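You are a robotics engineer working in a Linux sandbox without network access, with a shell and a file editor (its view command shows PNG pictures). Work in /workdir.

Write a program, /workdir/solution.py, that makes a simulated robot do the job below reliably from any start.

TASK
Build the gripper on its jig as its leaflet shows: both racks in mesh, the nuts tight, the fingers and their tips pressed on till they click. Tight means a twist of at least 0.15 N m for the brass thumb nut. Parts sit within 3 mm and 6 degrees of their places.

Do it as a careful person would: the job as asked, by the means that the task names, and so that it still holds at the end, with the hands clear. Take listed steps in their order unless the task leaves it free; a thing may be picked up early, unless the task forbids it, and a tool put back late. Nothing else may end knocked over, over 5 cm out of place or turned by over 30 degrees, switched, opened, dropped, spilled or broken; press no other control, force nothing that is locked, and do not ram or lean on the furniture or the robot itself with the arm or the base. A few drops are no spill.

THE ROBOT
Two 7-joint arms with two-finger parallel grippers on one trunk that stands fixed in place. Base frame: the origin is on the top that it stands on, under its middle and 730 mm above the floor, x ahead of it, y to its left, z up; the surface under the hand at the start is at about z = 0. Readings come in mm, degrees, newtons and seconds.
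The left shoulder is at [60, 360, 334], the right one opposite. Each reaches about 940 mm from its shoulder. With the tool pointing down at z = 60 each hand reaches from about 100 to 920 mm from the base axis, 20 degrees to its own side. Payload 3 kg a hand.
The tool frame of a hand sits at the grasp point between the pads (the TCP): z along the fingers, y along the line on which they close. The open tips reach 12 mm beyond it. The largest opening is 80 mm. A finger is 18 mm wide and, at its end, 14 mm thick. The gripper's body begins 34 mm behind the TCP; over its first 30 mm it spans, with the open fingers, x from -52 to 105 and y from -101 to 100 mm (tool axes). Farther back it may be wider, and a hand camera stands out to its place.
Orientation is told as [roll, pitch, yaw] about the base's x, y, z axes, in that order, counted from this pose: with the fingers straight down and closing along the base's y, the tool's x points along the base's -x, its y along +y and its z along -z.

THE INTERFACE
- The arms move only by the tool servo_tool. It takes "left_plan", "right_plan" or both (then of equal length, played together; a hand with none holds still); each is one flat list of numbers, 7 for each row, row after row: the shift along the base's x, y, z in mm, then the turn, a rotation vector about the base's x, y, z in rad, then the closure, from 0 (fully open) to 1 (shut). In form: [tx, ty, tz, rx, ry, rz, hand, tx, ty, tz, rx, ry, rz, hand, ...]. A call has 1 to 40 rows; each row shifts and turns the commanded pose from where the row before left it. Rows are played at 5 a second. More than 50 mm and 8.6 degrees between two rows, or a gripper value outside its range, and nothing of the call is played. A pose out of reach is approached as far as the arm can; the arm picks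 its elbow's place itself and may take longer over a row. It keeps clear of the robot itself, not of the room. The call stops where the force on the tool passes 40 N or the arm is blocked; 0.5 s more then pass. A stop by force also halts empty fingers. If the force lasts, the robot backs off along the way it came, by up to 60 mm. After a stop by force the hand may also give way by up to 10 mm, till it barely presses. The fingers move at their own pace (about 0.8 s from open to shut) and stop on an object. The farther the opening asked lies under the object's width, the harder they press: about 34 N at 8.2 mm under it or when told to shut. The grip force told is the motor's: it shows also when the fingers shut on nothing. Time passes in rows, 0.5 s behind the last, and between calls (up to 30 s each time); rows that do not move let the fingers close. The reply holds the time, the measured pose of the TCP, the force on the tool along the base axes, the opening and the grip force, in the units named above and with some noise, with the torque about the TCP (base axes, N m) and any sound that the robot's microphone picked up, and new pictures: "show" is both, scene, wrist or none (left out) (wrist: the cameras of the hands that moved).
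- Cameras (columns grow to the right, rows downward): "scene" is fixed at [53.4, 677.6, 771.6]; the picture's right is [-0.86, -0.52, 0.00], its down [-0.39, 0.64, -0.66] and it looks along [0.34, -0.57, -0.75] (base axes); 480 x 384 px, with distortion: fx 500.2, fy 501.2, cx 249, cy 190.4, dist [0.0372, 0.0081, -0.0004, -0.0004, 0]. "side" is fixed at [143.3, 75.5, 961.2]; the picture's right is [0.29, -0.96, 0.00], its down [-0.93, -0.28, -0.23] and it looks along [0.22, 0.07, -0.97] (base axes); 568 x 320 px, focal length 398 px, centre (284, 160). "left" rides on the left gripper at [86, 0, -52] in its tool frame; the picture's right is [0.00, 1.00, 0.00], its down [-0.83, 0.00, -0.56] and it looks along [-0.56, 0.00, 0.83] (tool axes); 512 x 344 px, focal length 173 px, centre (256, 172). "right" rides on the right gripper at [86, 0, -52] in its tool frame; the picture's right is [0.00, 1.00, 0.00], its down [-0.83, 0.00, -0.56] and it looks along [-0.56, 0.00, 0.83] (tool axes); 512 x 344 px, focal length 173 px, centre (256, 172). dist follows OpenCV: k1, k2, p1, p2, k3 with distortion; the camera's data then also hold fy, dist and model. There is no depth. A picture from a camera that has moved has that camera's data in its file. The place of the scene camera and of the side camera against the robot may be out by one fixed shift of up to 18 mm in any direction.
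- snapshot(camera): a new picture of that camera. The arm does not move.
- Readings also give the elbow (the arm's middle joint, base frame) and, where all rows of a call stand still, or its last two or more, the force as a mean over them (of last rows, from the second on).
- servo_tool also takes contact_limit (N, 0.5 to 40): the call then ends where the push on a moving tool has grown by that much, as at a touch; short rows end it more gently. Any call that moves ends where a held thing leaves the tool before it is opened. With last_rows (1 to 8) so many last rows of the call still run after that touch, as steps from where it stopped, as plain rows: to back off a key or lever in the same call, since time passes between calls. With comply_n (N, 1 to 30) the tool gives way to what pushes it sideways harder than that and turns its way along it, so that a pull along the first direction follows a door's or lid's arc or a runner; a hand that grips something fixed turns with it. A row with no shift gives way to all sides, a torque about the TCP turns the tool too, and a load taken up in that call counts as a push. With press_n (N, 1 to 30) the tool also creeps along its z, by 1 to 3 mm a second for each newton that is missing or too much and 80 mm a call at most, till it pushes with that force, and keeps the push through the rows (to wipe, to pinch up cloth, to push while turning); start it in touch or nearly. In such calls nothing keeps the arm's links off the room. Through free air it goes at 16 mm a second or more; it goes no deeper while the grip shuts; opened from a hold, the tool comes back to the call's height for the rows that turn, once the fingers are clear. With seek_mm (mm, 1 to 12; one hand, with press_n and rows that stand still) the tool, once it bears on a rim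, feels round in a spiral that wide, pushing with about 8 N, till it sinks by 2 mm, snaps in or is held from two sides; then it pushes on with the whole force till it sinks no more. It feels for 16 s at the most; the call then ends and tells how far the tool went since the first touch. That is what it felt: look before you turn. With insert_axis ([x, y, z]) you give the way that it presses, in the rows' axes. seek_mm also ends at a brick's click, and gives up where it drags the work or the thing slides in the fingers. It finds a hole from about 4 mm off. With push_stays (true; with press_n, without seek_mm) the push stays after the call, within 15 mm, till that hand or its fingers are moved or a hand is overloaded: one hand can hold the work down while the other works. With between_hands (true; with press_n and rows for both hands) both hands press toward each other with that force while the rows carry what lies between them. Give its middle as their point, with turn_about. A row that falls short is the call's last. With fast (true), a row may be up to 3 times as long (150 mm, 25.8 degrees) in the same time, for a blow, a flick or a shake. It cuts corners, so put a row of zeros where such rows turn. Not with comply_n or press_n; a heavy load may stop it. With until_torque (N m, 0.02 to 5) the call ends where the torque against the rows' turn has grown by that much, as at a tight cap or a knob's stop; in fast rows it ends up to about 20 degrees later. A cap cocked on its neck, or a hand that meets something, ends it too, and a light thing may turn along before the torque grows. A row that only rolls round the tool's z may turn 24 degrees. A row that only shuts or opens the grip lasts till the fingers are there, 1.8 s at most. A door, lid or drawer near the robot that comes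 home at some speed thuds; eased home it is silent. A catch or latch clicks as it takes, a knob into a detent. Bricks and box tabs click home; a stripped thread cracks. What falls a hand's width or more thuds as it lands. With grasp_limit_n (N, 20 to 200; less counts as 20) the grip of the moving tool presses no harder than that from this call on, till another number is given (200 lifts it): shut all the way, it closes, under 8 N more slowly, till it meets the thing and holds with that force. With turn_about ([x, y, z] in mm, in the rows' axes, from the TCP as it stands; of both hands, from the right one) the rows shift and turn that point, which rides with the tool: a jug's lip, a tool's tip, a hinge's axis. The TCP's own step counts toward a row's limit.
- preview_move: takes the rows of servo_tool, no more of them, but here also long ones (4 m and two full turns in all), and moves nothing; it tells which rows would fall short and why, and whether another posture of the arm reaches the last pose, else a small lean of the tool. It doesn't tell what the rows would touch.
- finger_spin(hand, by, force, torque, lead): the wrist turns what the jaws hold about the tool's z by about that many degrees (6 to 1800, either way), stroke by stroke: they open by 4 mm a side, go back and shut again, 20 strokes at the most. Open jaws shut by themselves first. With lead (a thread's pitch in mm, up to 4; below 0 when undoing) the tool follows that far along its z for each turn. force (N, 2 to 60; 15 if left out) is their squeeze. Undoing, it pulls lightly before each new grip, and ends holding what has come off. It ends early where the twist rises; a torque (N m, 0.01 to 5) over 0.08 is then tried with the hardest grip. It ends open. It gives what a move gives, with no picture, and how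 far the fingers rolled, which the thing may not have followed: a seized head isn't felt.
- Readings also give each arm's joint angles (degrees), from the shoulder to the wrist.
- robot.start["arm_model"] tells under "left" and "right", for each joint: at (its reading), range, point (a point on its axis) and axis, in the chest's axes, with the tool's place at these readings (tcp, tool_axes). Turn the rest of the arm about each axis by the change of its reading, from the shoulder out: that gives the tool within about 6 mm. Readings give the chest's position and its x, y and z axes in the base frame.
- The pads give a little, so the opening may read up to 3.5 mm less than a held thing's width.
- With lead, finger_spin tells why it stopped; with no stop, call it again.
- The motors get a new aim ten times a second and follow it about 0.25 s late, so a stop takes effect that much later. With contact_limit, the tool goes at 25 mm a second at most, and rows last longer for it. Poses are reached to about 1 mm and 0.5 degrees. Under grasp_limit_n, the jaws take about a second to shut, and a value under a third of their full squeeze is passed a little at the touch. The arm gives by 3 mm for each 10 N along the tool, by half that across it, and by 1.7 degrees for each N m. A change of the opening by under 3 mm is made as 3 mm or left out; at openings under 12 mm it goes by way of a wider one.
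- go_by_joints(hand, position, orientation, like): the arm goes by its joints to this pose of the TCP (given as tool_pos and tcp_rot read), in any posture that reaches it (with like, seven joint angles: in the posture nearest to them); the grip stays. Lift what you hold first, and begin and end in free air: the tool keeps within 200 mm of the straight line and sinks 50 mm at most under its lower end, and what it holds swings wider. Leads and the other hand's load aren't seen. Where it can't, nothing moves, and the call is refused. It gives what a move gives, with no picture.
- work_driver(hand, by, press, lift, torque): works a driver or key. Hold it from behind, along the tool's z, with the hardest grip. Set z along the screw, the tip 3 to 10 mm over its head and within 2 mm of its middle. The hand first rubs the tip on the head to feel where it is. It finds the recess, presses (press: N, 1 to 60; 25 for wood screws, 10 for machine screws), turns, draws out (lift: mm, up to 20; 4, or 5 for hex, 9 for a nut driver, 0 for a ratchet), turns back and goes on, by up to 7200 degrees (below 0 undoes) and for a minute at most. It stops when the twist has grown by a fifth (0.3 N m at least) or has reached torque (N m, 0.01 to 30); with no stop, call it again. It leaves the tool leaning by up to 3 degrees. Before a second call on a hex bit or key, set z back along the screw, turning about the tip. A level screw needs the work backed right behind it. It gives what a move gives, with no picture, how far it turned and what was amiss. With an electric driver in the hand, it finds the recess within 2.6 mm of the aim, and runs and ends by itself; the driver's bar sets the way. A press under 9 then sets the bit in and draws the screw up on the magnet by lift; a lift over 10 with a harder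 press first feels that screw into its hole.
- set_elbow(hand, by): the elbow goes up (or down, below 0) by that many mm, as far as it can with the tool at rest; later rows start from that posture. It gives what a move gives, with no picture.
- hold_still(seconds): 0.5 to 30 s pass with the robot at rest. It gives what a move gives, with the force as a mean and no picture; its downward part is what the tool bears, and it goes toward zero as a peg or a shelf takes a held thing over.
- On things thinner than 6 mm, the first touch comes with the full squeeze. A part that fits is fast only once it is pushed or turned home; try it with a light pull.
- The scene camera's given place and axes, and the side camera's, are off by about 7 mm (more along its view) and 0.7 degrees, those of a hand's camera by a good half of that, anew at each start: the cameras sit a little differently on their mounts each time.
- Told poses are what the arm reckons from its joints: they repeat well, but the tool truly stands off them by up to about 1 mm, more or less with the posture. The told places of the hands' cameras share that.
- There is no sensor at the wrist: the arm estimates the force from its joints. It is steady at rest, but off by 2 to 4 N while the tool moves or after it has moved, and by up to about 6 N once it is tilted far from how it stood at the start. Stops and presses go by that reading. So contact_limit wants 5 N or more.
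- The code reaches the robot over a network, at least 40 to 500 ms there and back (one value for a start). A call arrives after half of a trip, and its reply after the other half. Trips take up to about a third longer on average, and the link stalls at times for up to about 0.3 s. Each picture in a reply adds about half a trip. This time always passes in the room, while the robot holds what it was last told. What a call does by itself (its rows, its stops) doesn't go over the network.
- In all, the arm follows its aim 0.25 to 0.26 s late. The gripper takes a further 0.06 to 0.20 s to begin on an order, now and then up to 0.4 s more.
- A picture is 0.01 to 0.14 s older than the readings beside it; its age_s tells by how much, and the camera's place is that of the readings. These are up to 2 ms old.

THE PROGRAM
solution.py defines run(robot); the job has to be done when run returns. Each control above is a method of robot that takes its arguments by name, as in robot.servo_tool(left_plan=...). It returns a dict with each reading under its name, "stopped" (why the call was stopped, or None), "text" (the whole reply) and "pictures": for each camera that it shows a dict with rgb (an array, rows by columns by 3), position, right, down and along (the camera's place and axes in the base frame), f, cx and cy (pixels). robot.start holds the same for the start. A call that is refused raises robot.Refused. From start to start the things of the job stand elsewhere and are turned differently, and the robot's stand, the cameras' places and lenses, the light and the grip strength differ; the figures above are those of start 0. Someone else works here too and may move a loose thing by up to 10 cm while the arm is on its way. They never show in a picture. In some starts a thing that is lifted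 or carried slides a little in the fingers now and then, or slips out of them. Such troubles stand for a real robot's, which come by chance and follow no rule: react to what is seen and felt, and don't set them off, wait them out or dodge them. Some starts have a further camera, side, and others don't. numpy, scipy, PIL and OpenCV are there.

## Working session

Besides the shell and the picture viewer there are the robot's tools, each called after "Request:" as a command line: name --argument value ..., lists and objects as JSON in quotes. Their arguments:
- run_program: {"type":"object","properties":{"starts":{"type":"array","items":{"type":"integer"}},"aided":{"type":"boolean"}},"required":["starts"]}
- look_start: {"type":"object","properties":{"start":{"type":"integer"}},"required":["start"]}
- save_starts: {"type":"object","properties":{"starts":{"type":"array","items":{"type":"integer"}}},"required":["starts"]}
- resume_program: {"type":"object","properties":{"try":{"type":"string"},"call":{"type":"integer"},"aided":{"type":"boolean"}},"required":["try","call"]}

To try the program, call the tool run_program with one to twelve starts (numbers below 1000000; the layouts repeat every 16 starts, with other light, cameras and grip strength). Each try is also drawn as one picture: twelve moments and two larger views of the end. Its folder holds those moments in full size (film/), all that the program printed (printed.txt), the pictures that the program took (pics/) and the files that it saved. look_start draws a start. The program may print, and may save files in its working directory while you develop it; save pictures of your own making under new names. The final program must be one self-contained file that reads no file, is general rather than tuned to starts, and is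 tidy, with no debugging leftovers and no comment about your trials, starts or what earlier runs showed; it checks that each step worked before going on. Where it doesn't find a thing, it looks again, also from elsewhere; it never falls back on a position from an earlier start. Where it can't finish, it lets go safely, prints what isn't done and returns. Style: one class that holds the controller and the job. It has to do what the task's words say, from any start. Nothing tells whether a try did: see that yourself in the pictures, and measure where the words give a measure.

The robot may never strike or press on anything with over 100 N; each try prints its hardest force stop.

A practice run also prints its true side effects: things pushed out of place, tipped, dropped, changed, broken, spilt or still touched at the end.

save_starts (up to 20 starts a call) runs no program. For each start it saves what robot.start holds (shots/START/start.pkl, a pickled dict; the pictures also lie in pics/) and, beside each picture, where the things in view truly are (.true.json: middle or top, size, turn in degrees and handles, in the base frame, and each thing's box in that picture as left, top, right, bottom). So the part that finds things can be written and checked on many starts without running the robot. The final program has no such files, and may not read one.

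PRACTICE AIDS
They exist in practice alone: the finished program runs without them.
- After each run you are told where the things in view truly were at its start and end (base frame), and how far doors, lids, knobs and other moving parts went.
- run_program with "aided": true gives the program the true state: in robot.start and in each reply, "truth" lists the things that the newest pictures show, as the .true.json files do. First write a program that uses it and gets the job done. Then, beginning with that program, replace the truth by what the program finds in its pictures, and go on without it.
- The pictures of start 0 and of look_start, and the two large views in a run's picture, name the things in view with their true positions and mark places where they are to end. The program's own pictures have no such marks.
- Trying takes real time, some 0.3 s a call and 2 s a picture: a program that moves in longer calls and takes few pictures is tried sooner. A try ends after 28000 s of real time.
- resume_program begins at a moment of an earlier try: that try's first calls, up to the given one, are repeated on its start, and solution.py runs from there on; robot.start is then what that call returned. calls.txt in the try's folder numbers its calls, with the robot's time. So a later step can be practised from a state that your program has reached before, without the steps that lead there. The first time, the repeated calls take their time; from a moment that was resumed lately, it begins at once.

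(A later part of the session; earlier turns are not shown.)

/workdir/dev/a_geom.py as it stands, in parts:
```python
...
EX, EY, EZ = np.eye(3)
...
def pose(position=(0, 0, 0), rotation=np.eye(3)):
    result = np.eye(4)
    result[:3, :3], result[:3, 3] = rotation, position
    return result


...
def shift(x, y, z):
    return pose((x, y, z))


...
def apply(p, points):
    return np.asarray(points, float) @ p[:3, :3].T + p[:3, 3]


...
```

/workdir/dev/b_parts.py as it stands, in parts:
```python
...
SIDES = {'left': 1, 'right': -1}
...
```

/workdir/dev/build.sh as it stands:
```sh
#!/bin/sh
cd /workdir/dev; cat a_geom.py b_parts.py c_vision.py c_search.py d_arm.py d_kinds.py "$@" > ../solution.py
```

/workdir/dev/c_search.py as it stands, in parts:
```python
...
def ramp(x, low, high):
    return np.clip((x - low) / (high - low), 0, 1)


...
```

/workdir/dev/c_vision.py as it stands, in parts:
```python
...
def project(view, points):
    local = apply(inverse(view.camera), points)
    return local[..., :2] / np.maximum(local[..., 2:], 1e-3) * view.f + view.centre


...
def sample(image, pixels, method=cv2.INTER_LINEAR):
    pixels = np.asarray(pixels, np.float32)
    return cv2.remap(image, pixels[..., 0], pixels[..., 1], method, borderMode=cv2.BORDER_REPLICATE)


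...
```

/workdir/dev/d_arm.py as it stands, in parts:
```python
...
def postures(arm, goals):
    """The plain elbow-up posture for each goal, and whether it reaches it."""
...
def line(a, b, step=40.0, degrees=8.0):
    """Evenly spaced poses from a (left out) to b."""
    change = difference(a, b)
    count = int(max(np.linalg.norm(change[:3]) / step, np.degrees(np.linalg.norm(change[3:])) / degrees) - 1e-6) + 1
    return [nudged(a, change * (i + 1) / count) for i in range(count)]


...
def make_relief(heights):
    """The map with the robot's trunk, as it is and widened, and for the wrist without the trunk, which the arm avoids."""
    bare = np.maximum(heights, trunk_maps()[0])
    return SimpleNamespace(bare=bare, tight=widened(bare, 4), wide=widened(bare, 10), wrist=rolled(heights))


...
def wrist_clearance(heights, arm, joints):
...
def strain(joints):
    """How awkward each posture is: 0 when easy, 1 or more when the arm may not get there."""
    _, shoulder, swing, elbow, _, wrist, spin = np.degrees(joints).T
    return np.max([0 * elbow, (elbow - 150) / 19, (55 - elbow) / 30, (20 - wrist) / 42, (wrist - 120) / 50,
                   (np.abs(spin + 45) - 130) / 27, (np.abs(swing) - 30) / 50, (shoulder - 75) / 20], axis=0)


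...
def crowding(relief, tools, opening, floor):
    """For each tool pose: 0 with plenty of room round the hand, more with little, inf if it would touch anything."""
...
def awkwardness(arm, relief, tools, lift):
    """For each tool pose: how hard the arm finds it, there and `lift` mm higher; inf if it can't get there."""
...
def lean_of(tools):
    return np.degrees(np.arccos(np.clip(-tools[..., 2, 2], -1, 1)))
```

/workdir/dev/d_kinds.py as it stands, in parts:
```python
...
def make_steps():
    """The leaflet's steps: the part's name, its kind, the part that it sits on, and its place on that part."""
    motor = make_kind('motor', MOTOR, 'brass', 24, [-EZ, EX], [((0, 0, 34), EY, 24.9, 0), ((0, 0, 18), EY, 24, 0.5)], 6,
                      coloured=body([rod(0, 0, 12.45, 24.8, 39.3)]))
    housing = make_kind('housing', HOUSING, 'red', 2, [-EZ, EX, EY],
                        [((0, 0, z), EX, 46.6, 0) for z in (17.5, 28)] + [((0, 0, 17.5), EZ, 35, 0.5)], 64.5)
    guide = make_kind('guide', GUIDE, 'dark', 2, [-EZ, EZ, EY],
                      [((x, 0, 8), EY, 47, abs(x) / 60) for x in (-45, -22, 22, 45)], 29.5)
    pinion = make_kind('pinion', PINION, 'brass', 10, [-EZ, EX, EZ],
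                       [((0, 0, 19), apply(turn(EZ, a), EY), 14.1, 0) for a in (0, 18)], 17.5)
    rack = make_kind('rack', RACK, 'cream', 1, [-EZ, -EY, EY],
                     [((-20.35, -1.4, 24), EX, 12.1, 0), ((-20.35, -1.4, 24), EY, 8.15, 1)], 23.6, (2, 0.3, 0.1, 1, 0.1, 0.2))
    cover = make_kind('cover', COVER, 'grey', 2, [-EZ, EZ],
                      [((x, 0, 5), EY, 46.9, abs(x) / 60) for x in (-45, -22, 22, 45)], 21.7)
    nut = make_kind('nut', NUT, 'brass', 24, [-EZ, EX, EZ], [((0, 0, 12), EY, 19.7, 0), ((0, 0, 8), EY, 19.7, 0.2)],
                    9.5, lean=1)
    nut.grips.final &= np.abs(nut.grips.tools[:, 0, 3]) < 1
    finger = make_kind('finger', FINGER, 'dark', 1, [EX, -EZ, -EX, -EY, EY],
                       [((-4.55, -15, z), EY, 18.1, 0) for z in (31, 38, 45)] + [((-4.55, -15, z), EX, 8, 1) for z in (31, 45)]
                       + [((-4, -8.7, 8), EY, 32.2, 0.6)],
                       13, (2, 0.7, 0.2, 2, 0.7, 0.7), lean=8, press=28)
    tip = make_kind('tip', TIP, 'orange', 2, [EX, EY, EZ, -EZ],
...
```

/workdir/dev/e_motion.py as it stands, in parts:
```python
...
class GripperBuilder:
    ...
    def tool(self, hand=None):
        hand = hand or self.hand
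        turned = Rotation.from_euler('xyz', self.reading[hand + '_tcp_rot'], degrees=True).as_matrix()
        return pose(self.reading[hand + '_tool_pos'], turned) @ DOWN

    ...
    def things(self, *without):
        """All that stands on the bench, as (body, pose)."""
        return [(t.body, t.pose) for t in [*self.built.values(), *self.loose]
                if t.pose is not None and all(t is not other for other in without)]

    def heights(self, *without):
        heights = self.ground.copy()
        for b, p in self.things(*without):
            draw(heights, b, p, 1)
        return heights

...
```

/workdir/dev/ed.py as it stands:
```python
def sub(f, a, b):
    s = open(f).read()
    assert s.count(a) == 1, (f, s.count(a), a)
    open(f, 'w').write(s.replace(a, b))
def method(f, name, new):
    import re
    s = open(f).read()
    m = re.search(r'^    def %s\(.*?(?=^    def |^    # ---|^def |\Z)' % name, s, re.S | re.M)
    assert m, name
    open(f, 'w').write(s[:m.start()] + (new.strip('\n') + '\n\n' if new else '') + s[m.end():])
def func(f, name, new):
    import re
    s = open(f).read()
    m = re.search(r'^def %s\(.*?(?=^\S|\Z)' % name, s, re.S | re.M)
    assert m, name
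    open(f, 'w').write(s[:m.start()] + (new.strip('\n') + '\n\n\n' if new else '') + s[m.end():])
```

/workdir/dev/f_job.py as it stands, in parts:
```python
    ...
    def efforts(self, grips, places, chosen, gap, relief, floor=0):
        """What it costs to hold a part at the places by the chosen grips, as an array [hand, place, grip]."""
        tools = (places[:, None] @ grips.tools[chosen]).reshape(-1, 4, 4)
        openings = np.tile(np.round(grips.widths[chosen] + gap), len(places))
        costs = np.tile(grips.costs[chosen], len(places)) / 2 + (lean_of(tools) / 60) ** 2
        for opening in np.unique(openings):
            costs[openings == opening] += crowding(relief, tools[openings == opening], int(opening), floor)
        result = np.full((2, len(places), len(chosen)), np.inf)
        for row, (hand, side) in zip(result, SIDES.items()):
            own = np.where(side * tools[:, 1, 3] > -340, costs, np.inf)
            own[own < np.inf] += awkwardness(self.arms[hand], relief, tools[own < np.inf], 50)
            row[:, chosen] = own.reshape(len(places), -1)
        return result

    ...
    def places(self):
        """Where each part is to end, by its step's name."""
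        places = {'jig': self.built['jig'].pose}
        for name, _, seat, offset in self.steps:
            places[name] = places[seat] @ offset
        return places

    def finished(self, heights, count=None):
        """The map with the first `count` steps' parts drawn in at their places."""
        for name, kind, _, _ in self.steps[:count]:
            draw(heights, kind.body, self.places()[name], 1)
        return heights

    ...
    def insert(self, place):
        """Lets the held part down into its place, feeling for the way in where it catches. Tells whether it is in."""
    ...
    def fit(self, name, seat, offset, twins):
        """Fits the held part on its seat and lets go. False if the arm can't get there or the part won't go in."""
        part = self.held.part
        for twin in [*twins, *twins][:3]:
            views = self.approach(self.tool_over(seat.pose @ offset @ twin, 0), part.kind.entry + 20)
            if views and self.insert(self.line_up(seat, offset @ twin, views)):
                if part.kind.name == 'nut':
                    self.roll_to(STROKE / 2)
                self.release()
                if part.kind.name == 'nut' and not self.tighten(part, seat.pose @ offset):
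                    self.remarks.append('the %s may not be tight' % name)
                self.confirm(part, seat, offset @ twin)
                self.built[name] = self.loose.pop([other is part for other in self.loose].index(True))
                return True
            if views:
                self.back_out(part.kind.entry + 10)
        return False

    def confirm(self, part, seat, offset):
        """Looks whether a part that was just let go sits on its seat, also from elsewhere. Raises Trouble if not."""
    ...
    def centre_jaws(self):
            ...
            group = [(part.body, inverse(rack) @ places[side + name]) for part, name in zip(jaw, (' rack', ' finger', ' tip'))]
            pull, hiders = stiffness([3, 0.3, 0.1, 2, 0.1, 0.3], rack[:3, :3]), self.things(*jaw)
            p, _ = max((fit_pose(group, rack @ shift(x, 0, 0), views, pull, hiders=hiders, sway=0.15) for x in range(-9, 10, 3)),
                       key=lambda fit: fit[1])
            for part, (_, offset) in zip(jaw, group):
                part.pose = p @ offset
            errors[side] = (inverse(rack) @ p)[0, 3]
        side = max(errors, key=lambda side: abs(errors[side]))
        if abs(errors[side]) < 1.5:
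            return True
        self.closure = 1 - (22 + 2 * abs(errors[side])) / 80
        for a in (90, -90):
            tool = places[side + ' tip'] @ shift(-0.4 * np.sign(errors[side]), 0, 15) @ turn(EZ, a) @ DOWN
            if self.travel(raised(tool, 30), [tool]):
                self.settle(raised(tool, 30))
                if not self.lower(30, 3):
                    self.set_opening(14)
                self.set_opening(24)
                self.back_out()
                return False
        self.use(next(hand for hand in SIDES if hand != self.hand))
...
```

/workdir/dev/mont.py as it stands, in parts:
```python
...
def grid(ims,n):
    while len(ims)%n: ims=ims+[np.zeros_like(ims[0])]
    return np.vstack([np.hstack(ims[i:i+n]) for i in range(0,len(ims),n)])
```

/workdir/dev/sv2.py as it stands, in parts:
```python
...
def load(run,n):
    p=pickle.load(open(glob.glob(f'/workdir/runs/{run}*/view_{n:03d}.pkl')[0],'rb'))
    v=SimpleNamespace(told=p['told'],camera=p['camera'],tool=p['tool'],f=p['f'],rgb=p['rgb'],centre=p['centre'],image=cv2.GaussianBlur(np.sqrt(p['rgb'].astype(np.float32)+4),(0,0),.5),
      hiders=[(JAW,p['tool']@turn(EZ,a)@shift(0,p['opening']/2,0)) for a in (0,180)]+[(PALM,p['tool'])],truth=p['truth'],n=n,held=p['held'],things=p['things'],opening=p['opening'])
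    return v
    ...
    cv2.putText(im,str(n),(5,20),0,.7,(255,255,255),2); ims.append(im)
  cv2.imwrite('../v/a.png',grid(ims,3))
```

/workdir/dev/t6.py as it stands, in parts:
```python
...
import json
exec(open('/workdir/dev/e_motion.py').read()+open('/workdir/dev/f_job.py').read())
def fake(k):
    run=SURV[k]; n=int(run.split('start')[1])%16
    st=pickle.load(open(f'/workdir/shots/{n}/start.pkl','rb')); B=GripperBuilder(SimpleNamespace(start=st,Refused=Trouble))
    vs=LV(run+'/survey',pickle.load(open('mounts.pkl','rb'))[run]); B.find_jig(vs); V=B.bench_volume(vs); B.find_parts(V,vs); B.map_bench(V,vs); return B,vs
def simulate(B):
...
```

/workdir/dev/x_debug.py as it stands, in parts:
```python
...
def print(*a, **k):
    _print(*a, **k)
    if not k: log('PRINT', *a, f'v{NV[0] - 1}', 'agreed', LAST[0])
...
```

View /workdir/v/a.png

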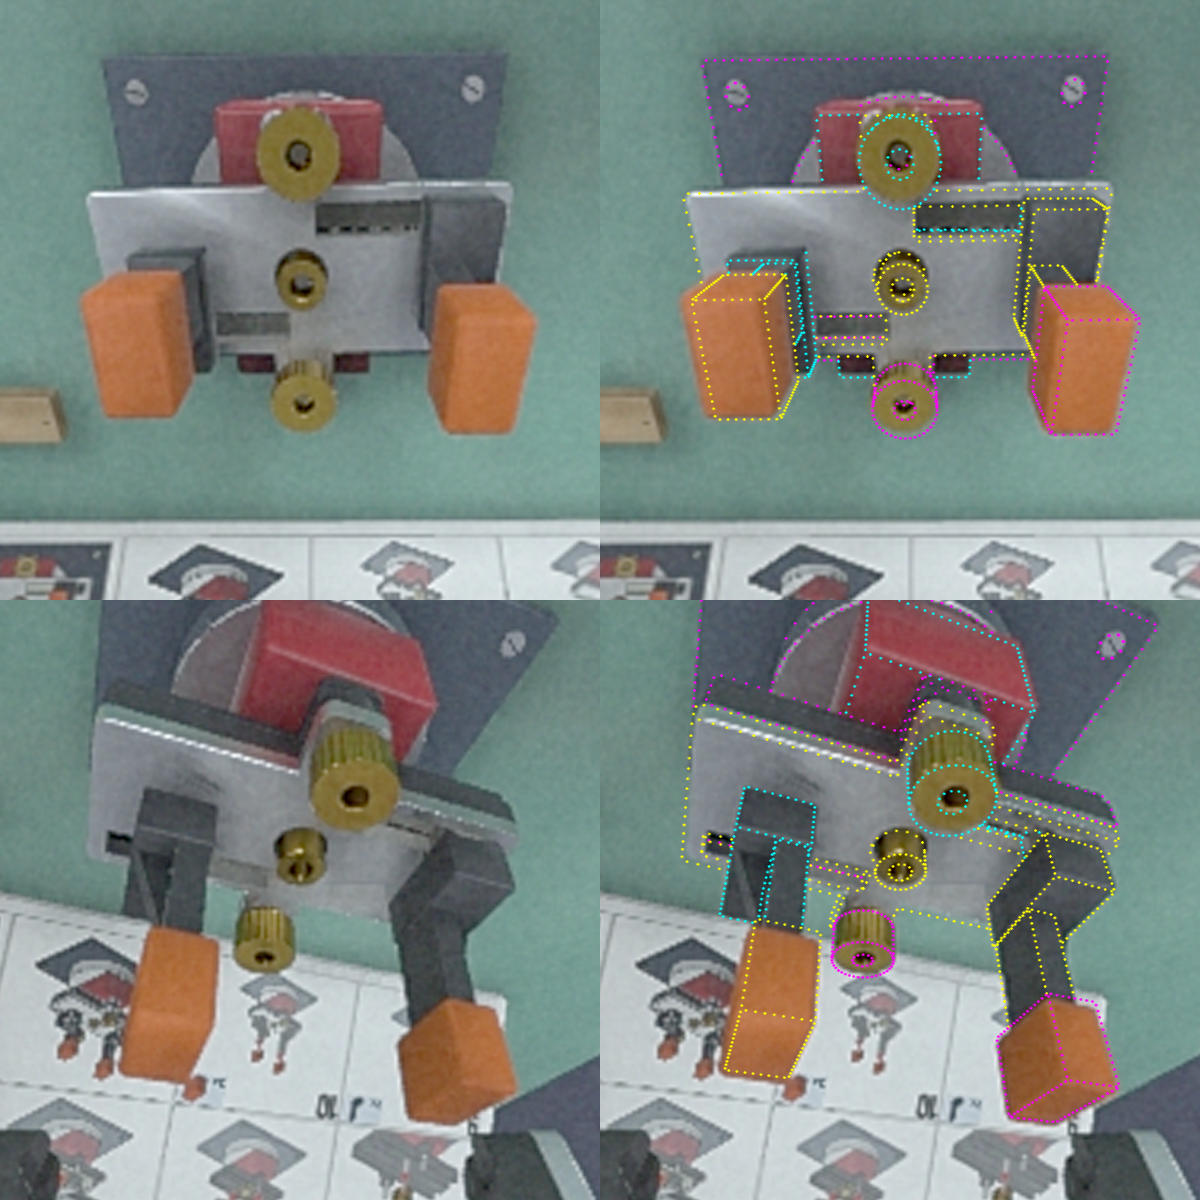

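```bash
cd /workdir/dev; cat > s3.py <<'EOF'
from sv2 import *
for run in sys.argv[1:]:
    last=None
    for n in range(len(glob.glob(f'/workdir/runs/{run}*/view_*.pkl'))):
        v=load(run,n)
        if not v.truth: continue
        j=[p for k,p,b in v.things if k=='jig']
        if not j: continue
        j=j[0][:3,3]
        s=[(t['name'][-4:],round(t['centre'][0]-j[0]),round(t['centre'][1]-j[1]),int(t['centre'][2]),int(t['yaw']),t['tilt']) for t in v.truth if t['name'][-4:] in('rack','nion') and 70<t['centre'][2]<88 and np.linalg.norm(t['centre'][:2]-j[:2])<50]
        key=[(t['centre'],t['yaw']) for t in v.truth if t['name'][-4:] in('rack','nion') and 70<t['centre'][2]<88]
        if s and key!=last: print(run,n,v.held[0] if v.held else '-',*s)
        last=key
EOF
python3 s3.py 015_start32 020 015_start36 015_start37 015_start34 | cut -c1-170
```

```text
015_start32 46 - ('nion', 0, 0, 77, -102, 0)
015_start32 52 - ('nion', 1, 0, 77, -102, 0) ('rack', -13, 17, 81, -90, 0)
015_start32 58 - ('nion', -1, 0, 77, -113, 0) ('rack', -15, 19, 81, -90, 0) ('rack', 13, -14, 81, 90, 0)
015_start32 70 - ('nion', -2, 0, 77, -107, 0) ('rack', -15, 19, 81, -89, 1) ('rack', 13, -11, 81, 91, 0)
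015_start32 76 - ('nion', 0, -1, 77, -123, 0) ('rack', -14, 20, 81, -89, 0) ('rack', 14, -16, 81, 91, 0)
015_start32 86 - ('nion', -1, 1, 77, -121, 0) ('rack', -15, 23, 81, -89, 0) ('rack', 13, -15, 81, 91, 0)
015_start32 96 - ('nion', -1, 0, 77, -121, 0) ('rack', -15, 22, 81, -89, 0) ('rack', 13, -14, 81, 91, 4)
015_start32 106 - ('nion', -1, -2, 77, -51, 0) ('rack', -15, 6, 81, -89, 0) ('rack', 13, -6, 81, 90, 4)
015_start32 121 - ('nion', 0, -1, 77, -9, 0) ('rack', -14, 0, 81, -89, 0) ('rack', 13, 3, 81, 91, 3)
015_start32 122 - ('nion', 0, -2, 77, -9, 0) ('rack', -14, -1, 81, -89, 0) ('rack', 15, 2, 81, 90, 4)
015_start32 123 - ('nion', 1, -3, 77, -10, 0) ('rack', -13, -1, 81, -89, 0) ('rack', 14, 1, 81, 91, 4)
015_start32 145 - ('nion', 0, -1, 77, -7, 0) ('rack', -13, -1, 81, -89, 0) ('rack', 13, 3, 81, 91, 3)
020 0 - ('nion', -1, 0, 77, -121, 0) ('rack', -15, 22, 81, -89, 0) ('rack', 13, -14, 81, 91, 4)
020 9 - ('nion', 1, 1, 77, -121, 0) ('rack', -13, 22, 81, -89, 0) ('rack', 15, -13, 81, 91, 4)
020 20 - ('nion', -1, -1, 77, -121, 0) ('rack', -15, 20, 81, -89, 0) ('rack', 13, -16, 81, 91, 4)
020 23 - ('nion', 0, -1, 77, -98, 0) ('rack', -14, 16, 81, -89, 0) ('rack', 14, -12, 81, 90, 4)
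020 25 - ('nion', 1, -1, 77, -111, 0) ('rack', -13, 18, 81, -89, 0) ('rack', 14, -15, 81, 91, 4)
020 27 - ('nion', 1, 0, 77, -98, 0) ('rack', -13, 16, 81, -89, 0) ('rack', 15, -12, 81, 90, 4)
020 29 - ('nion', 1, 0, 77, -96, 0) ('rack', -13, 16, 81, -89, 0) ('rack', 15, -11, 81, 90, 4)
015_start36 55 - ('nion', 0, 0, 77, -102, 0)
015_start36 61 - ('nion', -1, 0, 77, -102, 0) ('rack', -15, 17, 81, -90, 0)
015_start36 65 rack ('nion', 0, 1, 77, -101, 0) ('rack', -15, 19, 81, -91, 0)
015_start36 66 rack ('nion', -1, -1, 79, -100, 3) ('rack', -15, 16, 83, -91, 4)
015_start36 67 rack ('nion', -1, 0, 77, -140, 0) ('rack', -16, 24, 81, -90, 0)
015_start36 68 rack ('nion', -1, 1, 77, -139, 0) ('rack', -16, 24, 81, -90, 0)
015_start36 69 rack ('nion', -1, 1, 77, -140, 1) ('rack', -16, 25, 81, -90, 0)
015_start36 70 - ('nion', -1, 0, 77, -140, 0) ('rack', -15, 23, 81, -91, 0)
015_start36 81 - ('nion', -1, 0, 77, -132, 0) ('rack', 12, -16, 81, 89, 0) ('rack', -15, 24, 81, -91, 0)
015_start36 87 - ('nion', -1, -1, 77, -126, 0) ('rack', 13, -16, 81, 90, 0) ('rack', -15, 21, 81, -90, 0)
015_start37 50 - ('nion', 1, -1, 77, -71, 0)
015_start37 56 - ('nion', 1, 1, 77, -95, 0) ('rack', 16, -14, 81, 90, 0)
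015_start37 62 - ('nion', 0, 1, 77, -94, 0) ('rack', 15, -15, 81, 90, 0) ('rack', -13, 17, 81, -90, 0)
015_start37 68 - ('nion', 0, 2, 77, -94, 0) ('rack', 14, -14, 81, 89, 0) ('rack', -13, 17, 81, -90, 0)
015_start37 74 - ('nion', -1, 0, 77, -86, 0) ('rack', 14, -14, 81, 91, 0) ('rack', -14, 16, 81, -89, 1)
015_start34 55 - ('nion', 0, -2, 77, 36, 0)
015_start34 64 rack ('nion', 0, 0, 77, 36, 0)
015_start34 65 - ('nion', -1, -1, 77, 37, 0) ('rack', 15, -14, 87, 88, 17)
015_start34 84 rack ('nion', 0, -2, 79, 36, 5) ('rack', 16, -14, 87, 88, 20)
015_start34 85 rack ('nion', -1, -2, 80, 34, 5) ('rack', 17, -14, 86, 86, 26)
015_start34 86 - ('nion', -1, 0, 77, 33, 0) ('rack', 13, -6, 81, 90, 0)
015_start34 89 rack ('nion', -1, 0, 77, 33, 0) ('rack', 13, -7, 81, 90, 0)
015_start34 90 rack ('nion', -1, -1, 78, 33, 3) ('rack', 15, -7, 81, 90, 6)
015_start34 91 - ('nion', -1, -1, 77, 37, 0) ('rack', 13, -6, 81, 90, 0)
015_start34 94 rack ('nion', -1, -1, 77, 38, 0) ('rack', 13, -6, 81, 90, 1)
015_start34 95 rack ('nion', -1, -1, 78, 38, 3) ('rack', 14, -6, 81, 91, 6)
015_start34 96 - ('nion', -1, 0, 77, 45, 0) ('rack', 13, -4, 81, 91, 0)
015_start34 100 rack ('nion', 0, 1, 77, 50, 1) ('rack', 15, -2, 81, 90, 3)
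015_start34 101 - ('nion', 0, 0, 77, 57, 0) ('rack', 14, -2, 81, 90, 0)
015_start34 104 rack ('nion', 0, 0, 77, 59, 0) ('rack', 14, -1, 81, 90, 1)
015_start34 105 rack ('nion', 0, 1, 77, 77, 1) ('rack', 15, 3, 81, 90, 2)
015_start34 106 - ('nion', 1, 1, 77, 84, 0) ('rack', 16, 4, 81, 90, 0)
015_start34 110 rack ('nion', 1, 1, 77, 129, 0) ('rack', 16, 12, 81, 90, 1)
015_start34 111 - ('nion', 1, 1, 77, -162, 0) ('rack', 15, 31, 81, 90, 0)
```

```bash
cd /workdir/dev; python3 - <<'EOF'
from sv2 import *
ims=[]
for run,n in (('015_start32',46),('015_start32',52),('015_start32',58),('015_start37',62),('015_start37',65),('015_start36',61)):
    v=load(run,n); j=v.things[0][1]; c=apply(j,(0,0,70))
    g=np.mgrid[-35:35:.14,-35:35:.14]; P=apply(j,np.dstack([g[1],-g[0],np.full(g[0].shape,71.0)]))
    im=sample(np.ascontiguousarray(v.rgb[...,::-1]),project(v,P),cv2.INTER_CUBIC); im=(255*(im/255.)**.6).astype(np.uint8)
    cv2.line(im,(250,0),(250,500),(255,0,255),1)
    cv2.putText(im,f"{n} {[t['yaw'] for t in v.truth if 'pinion' in t['name']]}",(5,20),0,.7,(255,255,255),2); ims.append(im)
cv2.imwrite('../v/a.png',grid(ims,3))
EOF
grep -h "pinion\|study" ../runs/015_start3[26]/log.txt | grep -v tip | cut -c1-150
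```

```text
  refit pinion v40 [ 1.5 -0.4  0.2  0.   0.   0. ] 0.86 est-true [0.4 0.4 0.5] yaw 15.0/-47.0 tilt 0.0/0
  study pinion v40 est-true [0.4 0.4 0.5] yaw 24.7/-47.0 tilt 0.0/0
  refit pinion v42 [ 0.2 -0.3  0.1 -0.  -0.  -0. ] 0.71 est-true [0.6 0.1 0.6] yaw 24.7/-47.0 tilt 0.0/0
DONE pinion #216 t=386.5 cpu=41
  refit pinion v49 [ 0.9  0.5  0.2  0.  -0.  -0. ] 0.76 est-true [1.2 1.1 0.1] yaw 15.0/149.0 tilt 0.0/0
  study pinion v49 est-true [1.2 1.1 0.1] yaw 5.1/149.0 tilt 0.0/0
  refit pinion v51 [-0.9 -0.5 -0.3  0.   0.  -0. ] 0.77 est-true [ 0.2  0.6 -0.2] yaw 5.1/149.0 tilt 0.0/0
DONE pinion #272 t=394.8 cpu=46
```

View /workdir/v/a.png

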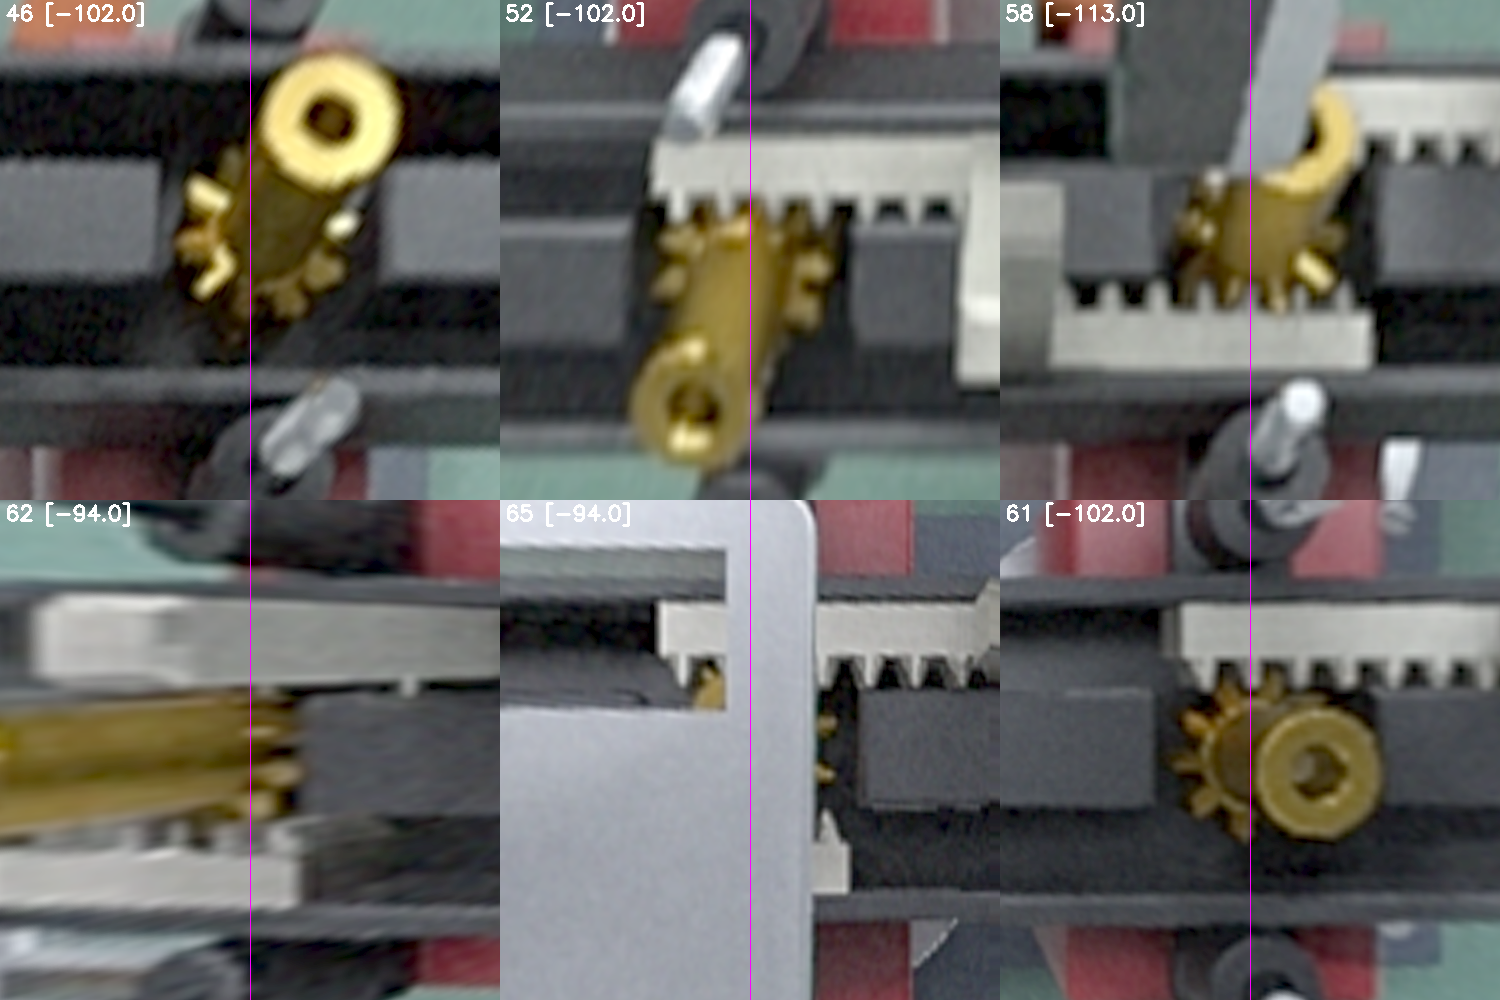

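```bash
cd /workdir/dev; python3 - <<'EOF'
from sv2 import *
for run in ('014','015_start32','015_start34','015_start36','015_start37'):
    seen=0
    for n in range(len(glob.glob(f'/workdir/runs/{run}*/view_*.pkl'))):
        v=load(run,n)
        T=[t for t in v.truth or [] if 'pinion' in t['name']]
        if not T: continue
        if v.held and v.held[0]=='pinion':
            if not seen:
                u=load(run,n-1); t0=[t for t in u.truth if 'pinion' in t['name']][0]; a=np.degrees(np.arctan2(u.tool[1,1],u.tool[0,1]))
                print(run,'before: closing axis in true frame',((a-t0['yaw'])%180).round(1),'w',v.opening)
            seen=n; p=v.tool@v.held[1]; a=np.degrees(np.arctan2(v.tool[1,1],v.tool[0,1]))
            print('   ',n,'true',T[0]['yaw'],'est',np.degrees(np.arctan2(p[1,0],p[0,0])).round(1),'closing axis',((a-T[0]['yaw'])%180).round(1))
        elif seen and n==seen+1: print('    after',T[0]['yaw'])
EOF
```

```text
014 before: closing axis in true frame 53.2 w 12.7
    41 true -125.0 est -161.9 closing axis 53.1
    42 true -125.0 est -161.9 closing axis 53.1
    43 true -125.0 est -161.8 closing axis 53.2
    after -126.0
015_start32 before: closing axis in true frame 161.5 w 13.0
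    43 true -102.0 est -30.0 closing axis 162.0
    44 true -102.0 est -30.0 closing axis 162.0
    45 true -102.0 est -30.0 closing axis 162.0
    after -102.0
015_start34 before: closing axis in true frame 35.6 w 13.2
    52 true 37.0 est 144.7 closing axis 35.7
    53 true 36.0 est 144.4 closing axis 36.4
    54 true 36.0 est 144.4 closing axis 36.4
    after 36.0
015_start36 before: closing axis in true frame 162.0 w 13.0
    52 true -103.0 est 149.3 closing axis 162.3
    53 true -102.0 est 149.7 closing axis 161.7
    54 true -102.0 est 149.7 closing axis 161.7
    after -102.0
015_start37 before: closing axis in true frame 162.2 w 12.5
    41 true -71.0 est 0.8 closing axis 161.8
    42 true -72.0 est 0.4 closing axis 162.4
    43 true -72.0 est 0.3 closing axis 162.3
    44 true 109.0 est -179.5 closing axis 161.5
    45 true 109.0 est -179.6 closing axis 161.4
    46 true 109.0 est -179.5 closing axis 161.5
    47 true -71.0 est 0.2 closing axis 161.3
    48 true -71.0 est 0.3 closing axis 161.3
    49 true -71.0 est 0.3 closing axis 161.4
    after -71.0
```

```bash
cd /workdir/dev; python3 - <<'EOF'
import sys; sys.path.insert(0,'/workdir/dev')
from ed import *
F='f_job.py'
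sub(F, "                self.confirm(part, seat, offset @ twin)\n", "                self.confirm(part, seat, offset)\n")
sub(F, "if abs(errors[side]) < 1.5:", "if abs(errors[side]) < 1.9:")
sub(F, "shift(-0.4 * np.sign(errors[side]), 0, 15)", "shift(0, 0, 15)")
EOF
cat > t9.py <<'EOF'
from t6 import *
ims=[]
for k,name,upto in ((1,'cover',6),(9,'nut',8)):
    B,vs=fake(k); pl=B.places()
    part=[p for p in B.loose if p.kind.name==name]; part=min(part,key=lambda p:p.pose[0,3])
    print(name,part.pose[:3,3],'jig',B.built['jig'].pose[:3,3], 'yaw',np.degrees(np.arctan2(part.pose[1,0],part.pose[0,0])))
    for label,H in (('start',B.heights(part)),('bare',B.finished(B.ground.copy(),0)),('late',B.finished(B.ground.copy(),upto))):
        relief=make_relief(H); g=part.kind.grips
        tools=((part.pose@part.kind.twins)[:,None]@g.tools).reshape(-1,4,4)
        c=crowding(relief,tools,int(g.widths[0]+9),part.pose[2,3]); ok=np.isfinite(c)
        print(' ',label,'hand fits',ok.sum(),[ (h,np.isfinite(awkwardness(B.arms[h],relief,tools[ok],50)).sum()) for h in SIDES])
        if label=='bare':
          for h in SIDES:
            j,r=postures(B.arms[h],tools[ok]); s=strain(j); w=wrist_clearance(relief.wrist,B.arms[h],j); i=np.argsort(s+10*~r)[:3]
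            print('   ',h,'reached',r.sum(),'strain<1',(r&(s<1)).sum(),'room',(r&(w>0)).sum(),[(np.degrees(j[a]).round(),s[a].round(2),w[a].round(),lean_of(tools[ok][a]).round()) for a in i])
    ims.append(np.ascontiguousarray(cv2.applyColorMap(np.uint8(np.minimum(make_relief(B.heights()).bare*2.5+30*~B.mat,255)),cv2.COLORMAP_TURBO)[480:50:-1,780:200:-1]))
cv2.imwrite('../v/a.png',grid(ims,2))
EOF
python3 t9.py
```

```text
cover [481.88 -43.99  12.9 ] jig [397.27 124.34  -0.03] yaw 90.23155463435137
  start hand fits 0 [('left', np.int64(0)), ('right', np.int64(0))]
  bare hand fits 0 [('left', np.int64(0)), ('right', np.int64(0))]Traceback (most recent call last):
  File "/workdir/dev/t9.py", line 14, in <module>
    j,r=postures(B.arms[h],tools[ok]); s=strain(j); w=wrist_clearance(relief.wrist,B.arms[h],j); i=np.argsort(s+10*~r)[:3]
        ~~~~~~~~^^^^^^^^^^^^^^^^^^^^^
  File "<string>", line 56, in postures
  File "<string>", line 36, in solve
    return umr_maximum(a, axis, None, out, keepdims, initial, where)
ValueError: zero-size array to reduction operation maximum which has no identity
```

View /workdir/v/a.png

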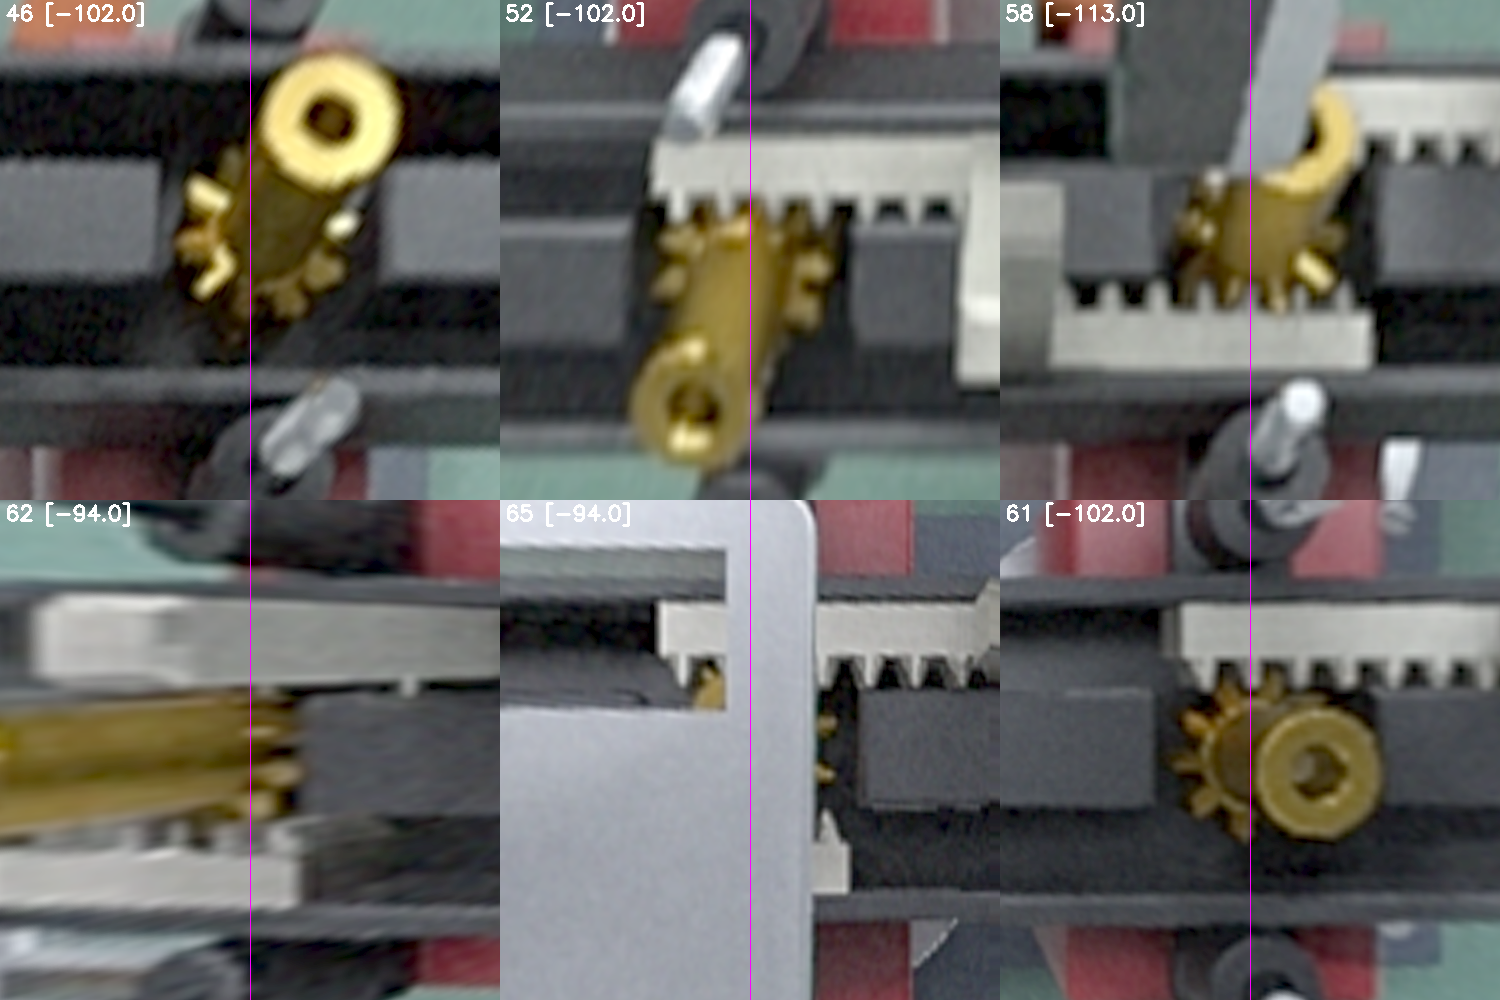

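```bash
cd /workdir/dev; python3 - <<'EOF'
import sys; sys.path.insert(0,'/workdir/dev')
from ed import *
sub('d_kinds.py', "[((x, 0, 8), EY, 47, abs(x) / 60) for x in (-45, -22, 22, 45)], 29.5)", "[((x, 0, 8), EY, 47, abs(x) / 60) for x in (-45, -22, 22, 45)] + [((0, 33, 8), EX, 15.5, 2)], 29.5)")
sub('d_kinds.py', "[((x, 0, 5), EY, 46.9, abs(x) / 60) for x in (-45, -22, 22, 45)], 21.7)", "[((x, 0, 5), EY, 46.9, abs(x) / 60) for x in (-45, -22, 22, 45)] + [((0, 35, 5), EX, 18, 2)], 21.7)")
EOF
python3 t9.py
```

```text
cover [481.88 -43.99  12.9 ] jig [397.27 124.34  -0.03] yaw 90.23155463435137
  start hand fits 9 [('left', np.int64(9)), ('right', np.int64(9))]
  bare hand fits 9 [('left', np.int64(9)), ('right', np.int64(9))]
    left reached 9 strain<1 9 room 9 [(array([ 46.,  33.,  -0., 123.,  -0.,  24.,  46.]), np.float64(0.0), np.float64(115.0), np.float64(0.0)), (array([  46.,   33.,   -0.,  123.,   -0.,   24., -133.]), np.float64(0.0), np.float64(115.0), np.float64(0.0)), (array([  47.,   33.,   -0.,  124.,   -0.,   23., -133.]), np.float64(0.0), np.float64(115.0), np.float64(0.0))]
    right reached 9 strain<1 9 room 9 [(array([ 34.,  33.,  -0., 123.,  -0.,  24.,  34.]), np.float64(0.0), np.float64(78.0), np.float64(0.0)), (array([ 35.,  33.,  -0., 124.,  -0.,  23.,  34.]), np.float64(0.0), np.float64(92.0), np.float64(0.0)), (array([ 36.,  28.,   3., 132.,   7.,  26.,  32.]), np.float64(0.0), np.float64(114.0), np.float64(7.0))]
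  late hand fits 9 [('left', np.int64(9)), ('right', np.int64(9))]
nut [212.09 309.43  -0.26] jig [397.83 325.33  -0.79] yaw 5.999999998096126
  start hand fits 528 [('left', np.int64(0)), ('right', np.int64(464))]
  bare hand fits 914 [('left', np.int64(78)), ('right', np.int64(748))]
    left reached 144 strain<1 114 room 144 [(array([ 22.,  22.,  -1., 158.,  -3.,  53.,  -0.]), np.float64(0.42), np.float64(47.0), np.float64(52.0)), (array([ 22.,  22.,  -1., 158.,  -3.,  53.,  -0.]), np.float64(0.42), np.float64(47.0), np.float64(52.0)), (array([ 13.,  22.,   1., 158.,   5.,  53.,   0.]), np.float64(0.43), np.float64(47.0), np.float64(53.0))]
    right reached 842 strain<1 750 room 842 [(array([62., 62., 10., 70., 25., 69., 49.]), np.float64(0.0), np.float64(76.0), np.float64(38.0)), (array([  64.,   59.,    9.,   75.,   21.,   62., -129.]), np.float64(0.0), np.float64(85.0), np.float64(30.0)), (array([64., 58.,  9., 77., 22., 62., 51.]), np.float64(0.0), np.float64(90.0), np.float64(30.0))]
  late hand fits 814 [('left', np.int64(16)), ('right', np.int64(658))]
```

```bash
cd /workdir/dev; cat > t9.py <<'EOF'
from t6 import *
B,vs=fake(9); simulate(B)
part=[p for p in B.loose if p.kind.name=='nut'][0]
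print([(p.kind.name,p.pose[:3,3].round()) for p in B.loose]); print(part.pose)
for label,H in (('now',B.heights(part)),('bare',B.finished(B.ground.copy(),0)),('late',B.finished(B.ground.copy(),8))):
    relief=make_relief(H); g=part.kind.grips
    tools=((part.pose@part.kind.twins)[:,None]@g.tools).reshape(-1,4,4)
    c=crowding(relief,tools,int(g.widths[0]+9),part.pose[2,3]); ok=np.isfinite(c)
    print(' ',label,'hand fits',ok.sum(),[ (h,np.isfinite(awkwardness(B.arms[h],relief,tools[ok],50)).sum()) for h in SIDES])
im=np.ascontiguousarray(cv2.applyColorMap(np.uint8(np.minimum(make_relief(B.heights()).bare*2.5+30*~B.mat,255)),cv2.COLORMAP_TURBO)[480:50:-1,780:200:-1])
cv2.imwrite('../v/a.png',im)
EOF
python3 t9.py
```

```text
 tip r0>0@180,213(6) | moto r0>0; hous l7>8; guid l53>53@435,543(6) guid l23>23; pini l15>15; rack r0>0; rack l23>23; cove r0>0; nut r0>0;Trying again: no way to take a nut.
Trying again: no way to take a nut.
Trying again: no way to take a nut.
Trying again: no way to take a nut.
FAIL second nut [array([230., 351.])]
[('nut', array([230., 351.,   0.])), ('finger', array([286., 384.,  12.])), ('finger', array([248., 486.,  12.])), ('tip', array([180., 213.,   8.])), ('tip', array([356., 478.,   8.]))]
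[[  0.98  -0.21  -0.   229.97]
 [  0.21   0.98   0.   351.31]
 [  0.    -0.     1.     0.09]
 [  0.     0.     0.     1.  ]]
  now hand fits 802 [('left', np.int64(0)), ('right', np.int64(694))]
  bare hand fits 1132 [('left', np.int64(96)), ('right', np.int64(886))]
  late hand fits 838 [('left', np.int64(6)), ('right', np.int64(694))]
```

```bash
cd /workdir/dev; python3 - <<'EOF'
import sys; sys.path.insert(0,'/workdir/dev')
from ed import *
sub('f_job.py', "own = np.where(side * tools[:, 1, 3] > -340, costs, np.inf)", "across = -side * tools[:, 1, 3]\n            own = np.where(across < 480, costs + 3 * ramp(across, 300, 480), np.inf)")
EOF
(python3 t6.py 1 2 3 4 5 6 > /tmp/a.txt &  python3 t6.py 7 8 9 10 11 12 > /tmp/b.txt; wait); cat /tmp/a.txt /tmp/b.txt | cut -c1-420; ./build.sh e_motion.py f_job.py x_debug.py
```

```text
012_start17 missing [] 22.2
 | moto l0>0; hous r0>0; guid r0>0; pini r0>0; rack l0>0; rack r0>0; cove r0>0; nut r0>0; nut r0>0; fing r34>68@183,236(6) fing r0>0; fing r4>4@335,280(6) fing r34>68@361,-43(6) fing r0>0; tip r30>60;Trying again: no way to take a tip.
Trying again: no way to take a tip.
Trying again: no way to take a tip.
Trying again: no way to take a tip.
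FAIL second tip [array([121.,  80.])]
 (55s)
012_start18 missing [] 23.4
 tip l15>15@216,-122(6) | moto r0>0; hous l0>0; guid l22>23; pini l0>0; rack l0>0; rack l0>0; cove l0>0; nut l8>7@437,-89(6) nut l0>0; nut r0>0; fing l34>68@305,213(6) fing r0>0; fing l27>75@309,-85(6) fing l0>0; tip l45>45@296,-78(3) tip l30>60; tip l30>60; (71s)
012_start19 missing [] 22.0
 fing l19>19@318,25(6) | moto l7>8; hous l0>0; guid r7>7; pini r7>7; rack l0>0; rack r7>8; cove r0>0; nut r0>0; nut r0>0; fing r34>68@395,300(6) fing r0>0; fing l34>68@333,-43(6) fing l8>8; tip l30>60; tip l30>60; (69s)
012_start20 missing [] 19.8
 | moto l7>8; hous r0>0; guid r0>0; pini r0>0; rack r15>15; rack r0>0; cove r0>0; nut l0>0; nut l0>0; fing r34>68@205,135(6) fing r0>0; fing r18>18@281,228(6) fing r34>68@211,151(6) fing r0>0; tip r15>15@242,226(4) tip r30>60; tip r15>15@242,226(4) tip r30>60; (59s)
012_start21 missing [] 20.8
 | moto r0>0; hous l0>0; guid r0>0; pini r22>22; rack r22>23; rack r15>15; cove r0>0; nut r0>0; nut r0>0; fing r3>3@250,229(6) fing r34>68@179,143(6) fing r8>8; fing l3>3@267,4(3) fing l34>68@280,-19(6) fing l8>8; tip r15>15@248,219(6) tip r30>60; tip r7>7@176,178(4) tip l30>60; (64s)
012_start22 missing [] 22.5
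 fing r41>49@149,198(3) | moto r0>0; hous l7>8; guid l22>22; pini r0>0; rack r15>15; rack r15>15; cove r0>0; nut l0>0; nut l0>0; fing r34>68@405,300(6) fing r0>0; fing r34>68@173,165(6) fing r0>0; tip r15>15@248,196(6) tip r30>60; tip l30>60; (55s)
012_start23 missing [] 20.7
 tip r0>0@210,140(6) | moto r0>0; hous l60>60@337,-35(6) hous r0>0; guid r23>22; pini r0>0; rack r23>22; rack r22>23; cove r0>0; nut r15>15@229,37(6) nut r0>0; nut r22>22@229,37(6) nut r0>0; fing r3>3@207,60(5) fing r34>68@221,33(5) fing r7>7; fing r3>3@199,46(3) fing r27>75@221,33(6) fing r7>7; tip r0>0@186,199(6) tip r0>0@186,199(6) tip r0>0@186,199(6) tip r0>0@186,199(6)FAIL first tip [array([186., 199.]), array([
 (104s)
012_start24 missing [] 24.3
 tip l15>15@202,-38(6) | moto l7>7; hous l0>0; guid r0>0; pini r0>0; rack r15>15; rack r15>15; cove r0>0; nut r8>7@253,205(6) nut r0>0; nut r0>0; fing r4>4@151,178(6) fing r34>68@269,49(6) fing r0>0; fing r3>3@159,192(6) fing r34>68@297,-27(6) fing r0>0; tip l30>60; tip l8>8@292,-26(2) tip l30>60; (82s)
013_start25 missing [] 22.0
 tip r0>0@180,213(6) | moto r0>0; hous l7>8; guid l53>53@435,543(6) guid l23>23; pini l15>15; rack r0>0; rack l23>23; cove r0>0; nut r0>0; nut r0>0; fing l34>34@452,457(6) fing l34>68@283,187(6) fing r0>0; fing l34>68@470,487(6) fing l8>8; tip r0>0@292,174(2) tip l30>60; tip l30>60; (70s)
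013_start26 missing [] 20.4
 | moto r0>0; hous r0>0; guid r0>0; pini r15>15; rack l22>22; rack r0>0; cove r0>0; nut r0>0; nut r0>0; fing r4>4@244,215(6) fing r34>68@331,294(6) fing r0>0; fing r3>3@244,215(6) fing r34>68@173,143(6) fing r0>0; tip r30>60; tip l30>60; (50s)
013_start27 missing [] 22.1
 tip l7>7@268,-107(6) | moto r0>0; hous l0>0; guid r0>0; pini r15>15; rack l7>7; rack r8>8; cove r0>0; nut r0>0; nut r0>0; fing r26>26@281,228(5) fing r34>68@211,151(6) fing r0>0; fing l34>68@131,199(6) fing r0>0; tip r15>15@251,232(2) tip r30>60; tip r7>8@242,226(4) tip r30>60; (72s)
013_start29 missing [] 18.7
 | moto l7>8; hous l7>8; guid r0>0; pini r0>0; rack l22>22; rack r0>0; cove r0>0; nut r0>0; nut r0>0; fing r3>3@167,196(6) fing r27>75@257,153(4) fing r0>0; fing l34>68@188,203(6) fing r0>0; tip r8>7@292,74(3) tip l30>60; tip r22>22@192,181(6) tip r0>0@242,145(2) tip l30>60; (54s)
```

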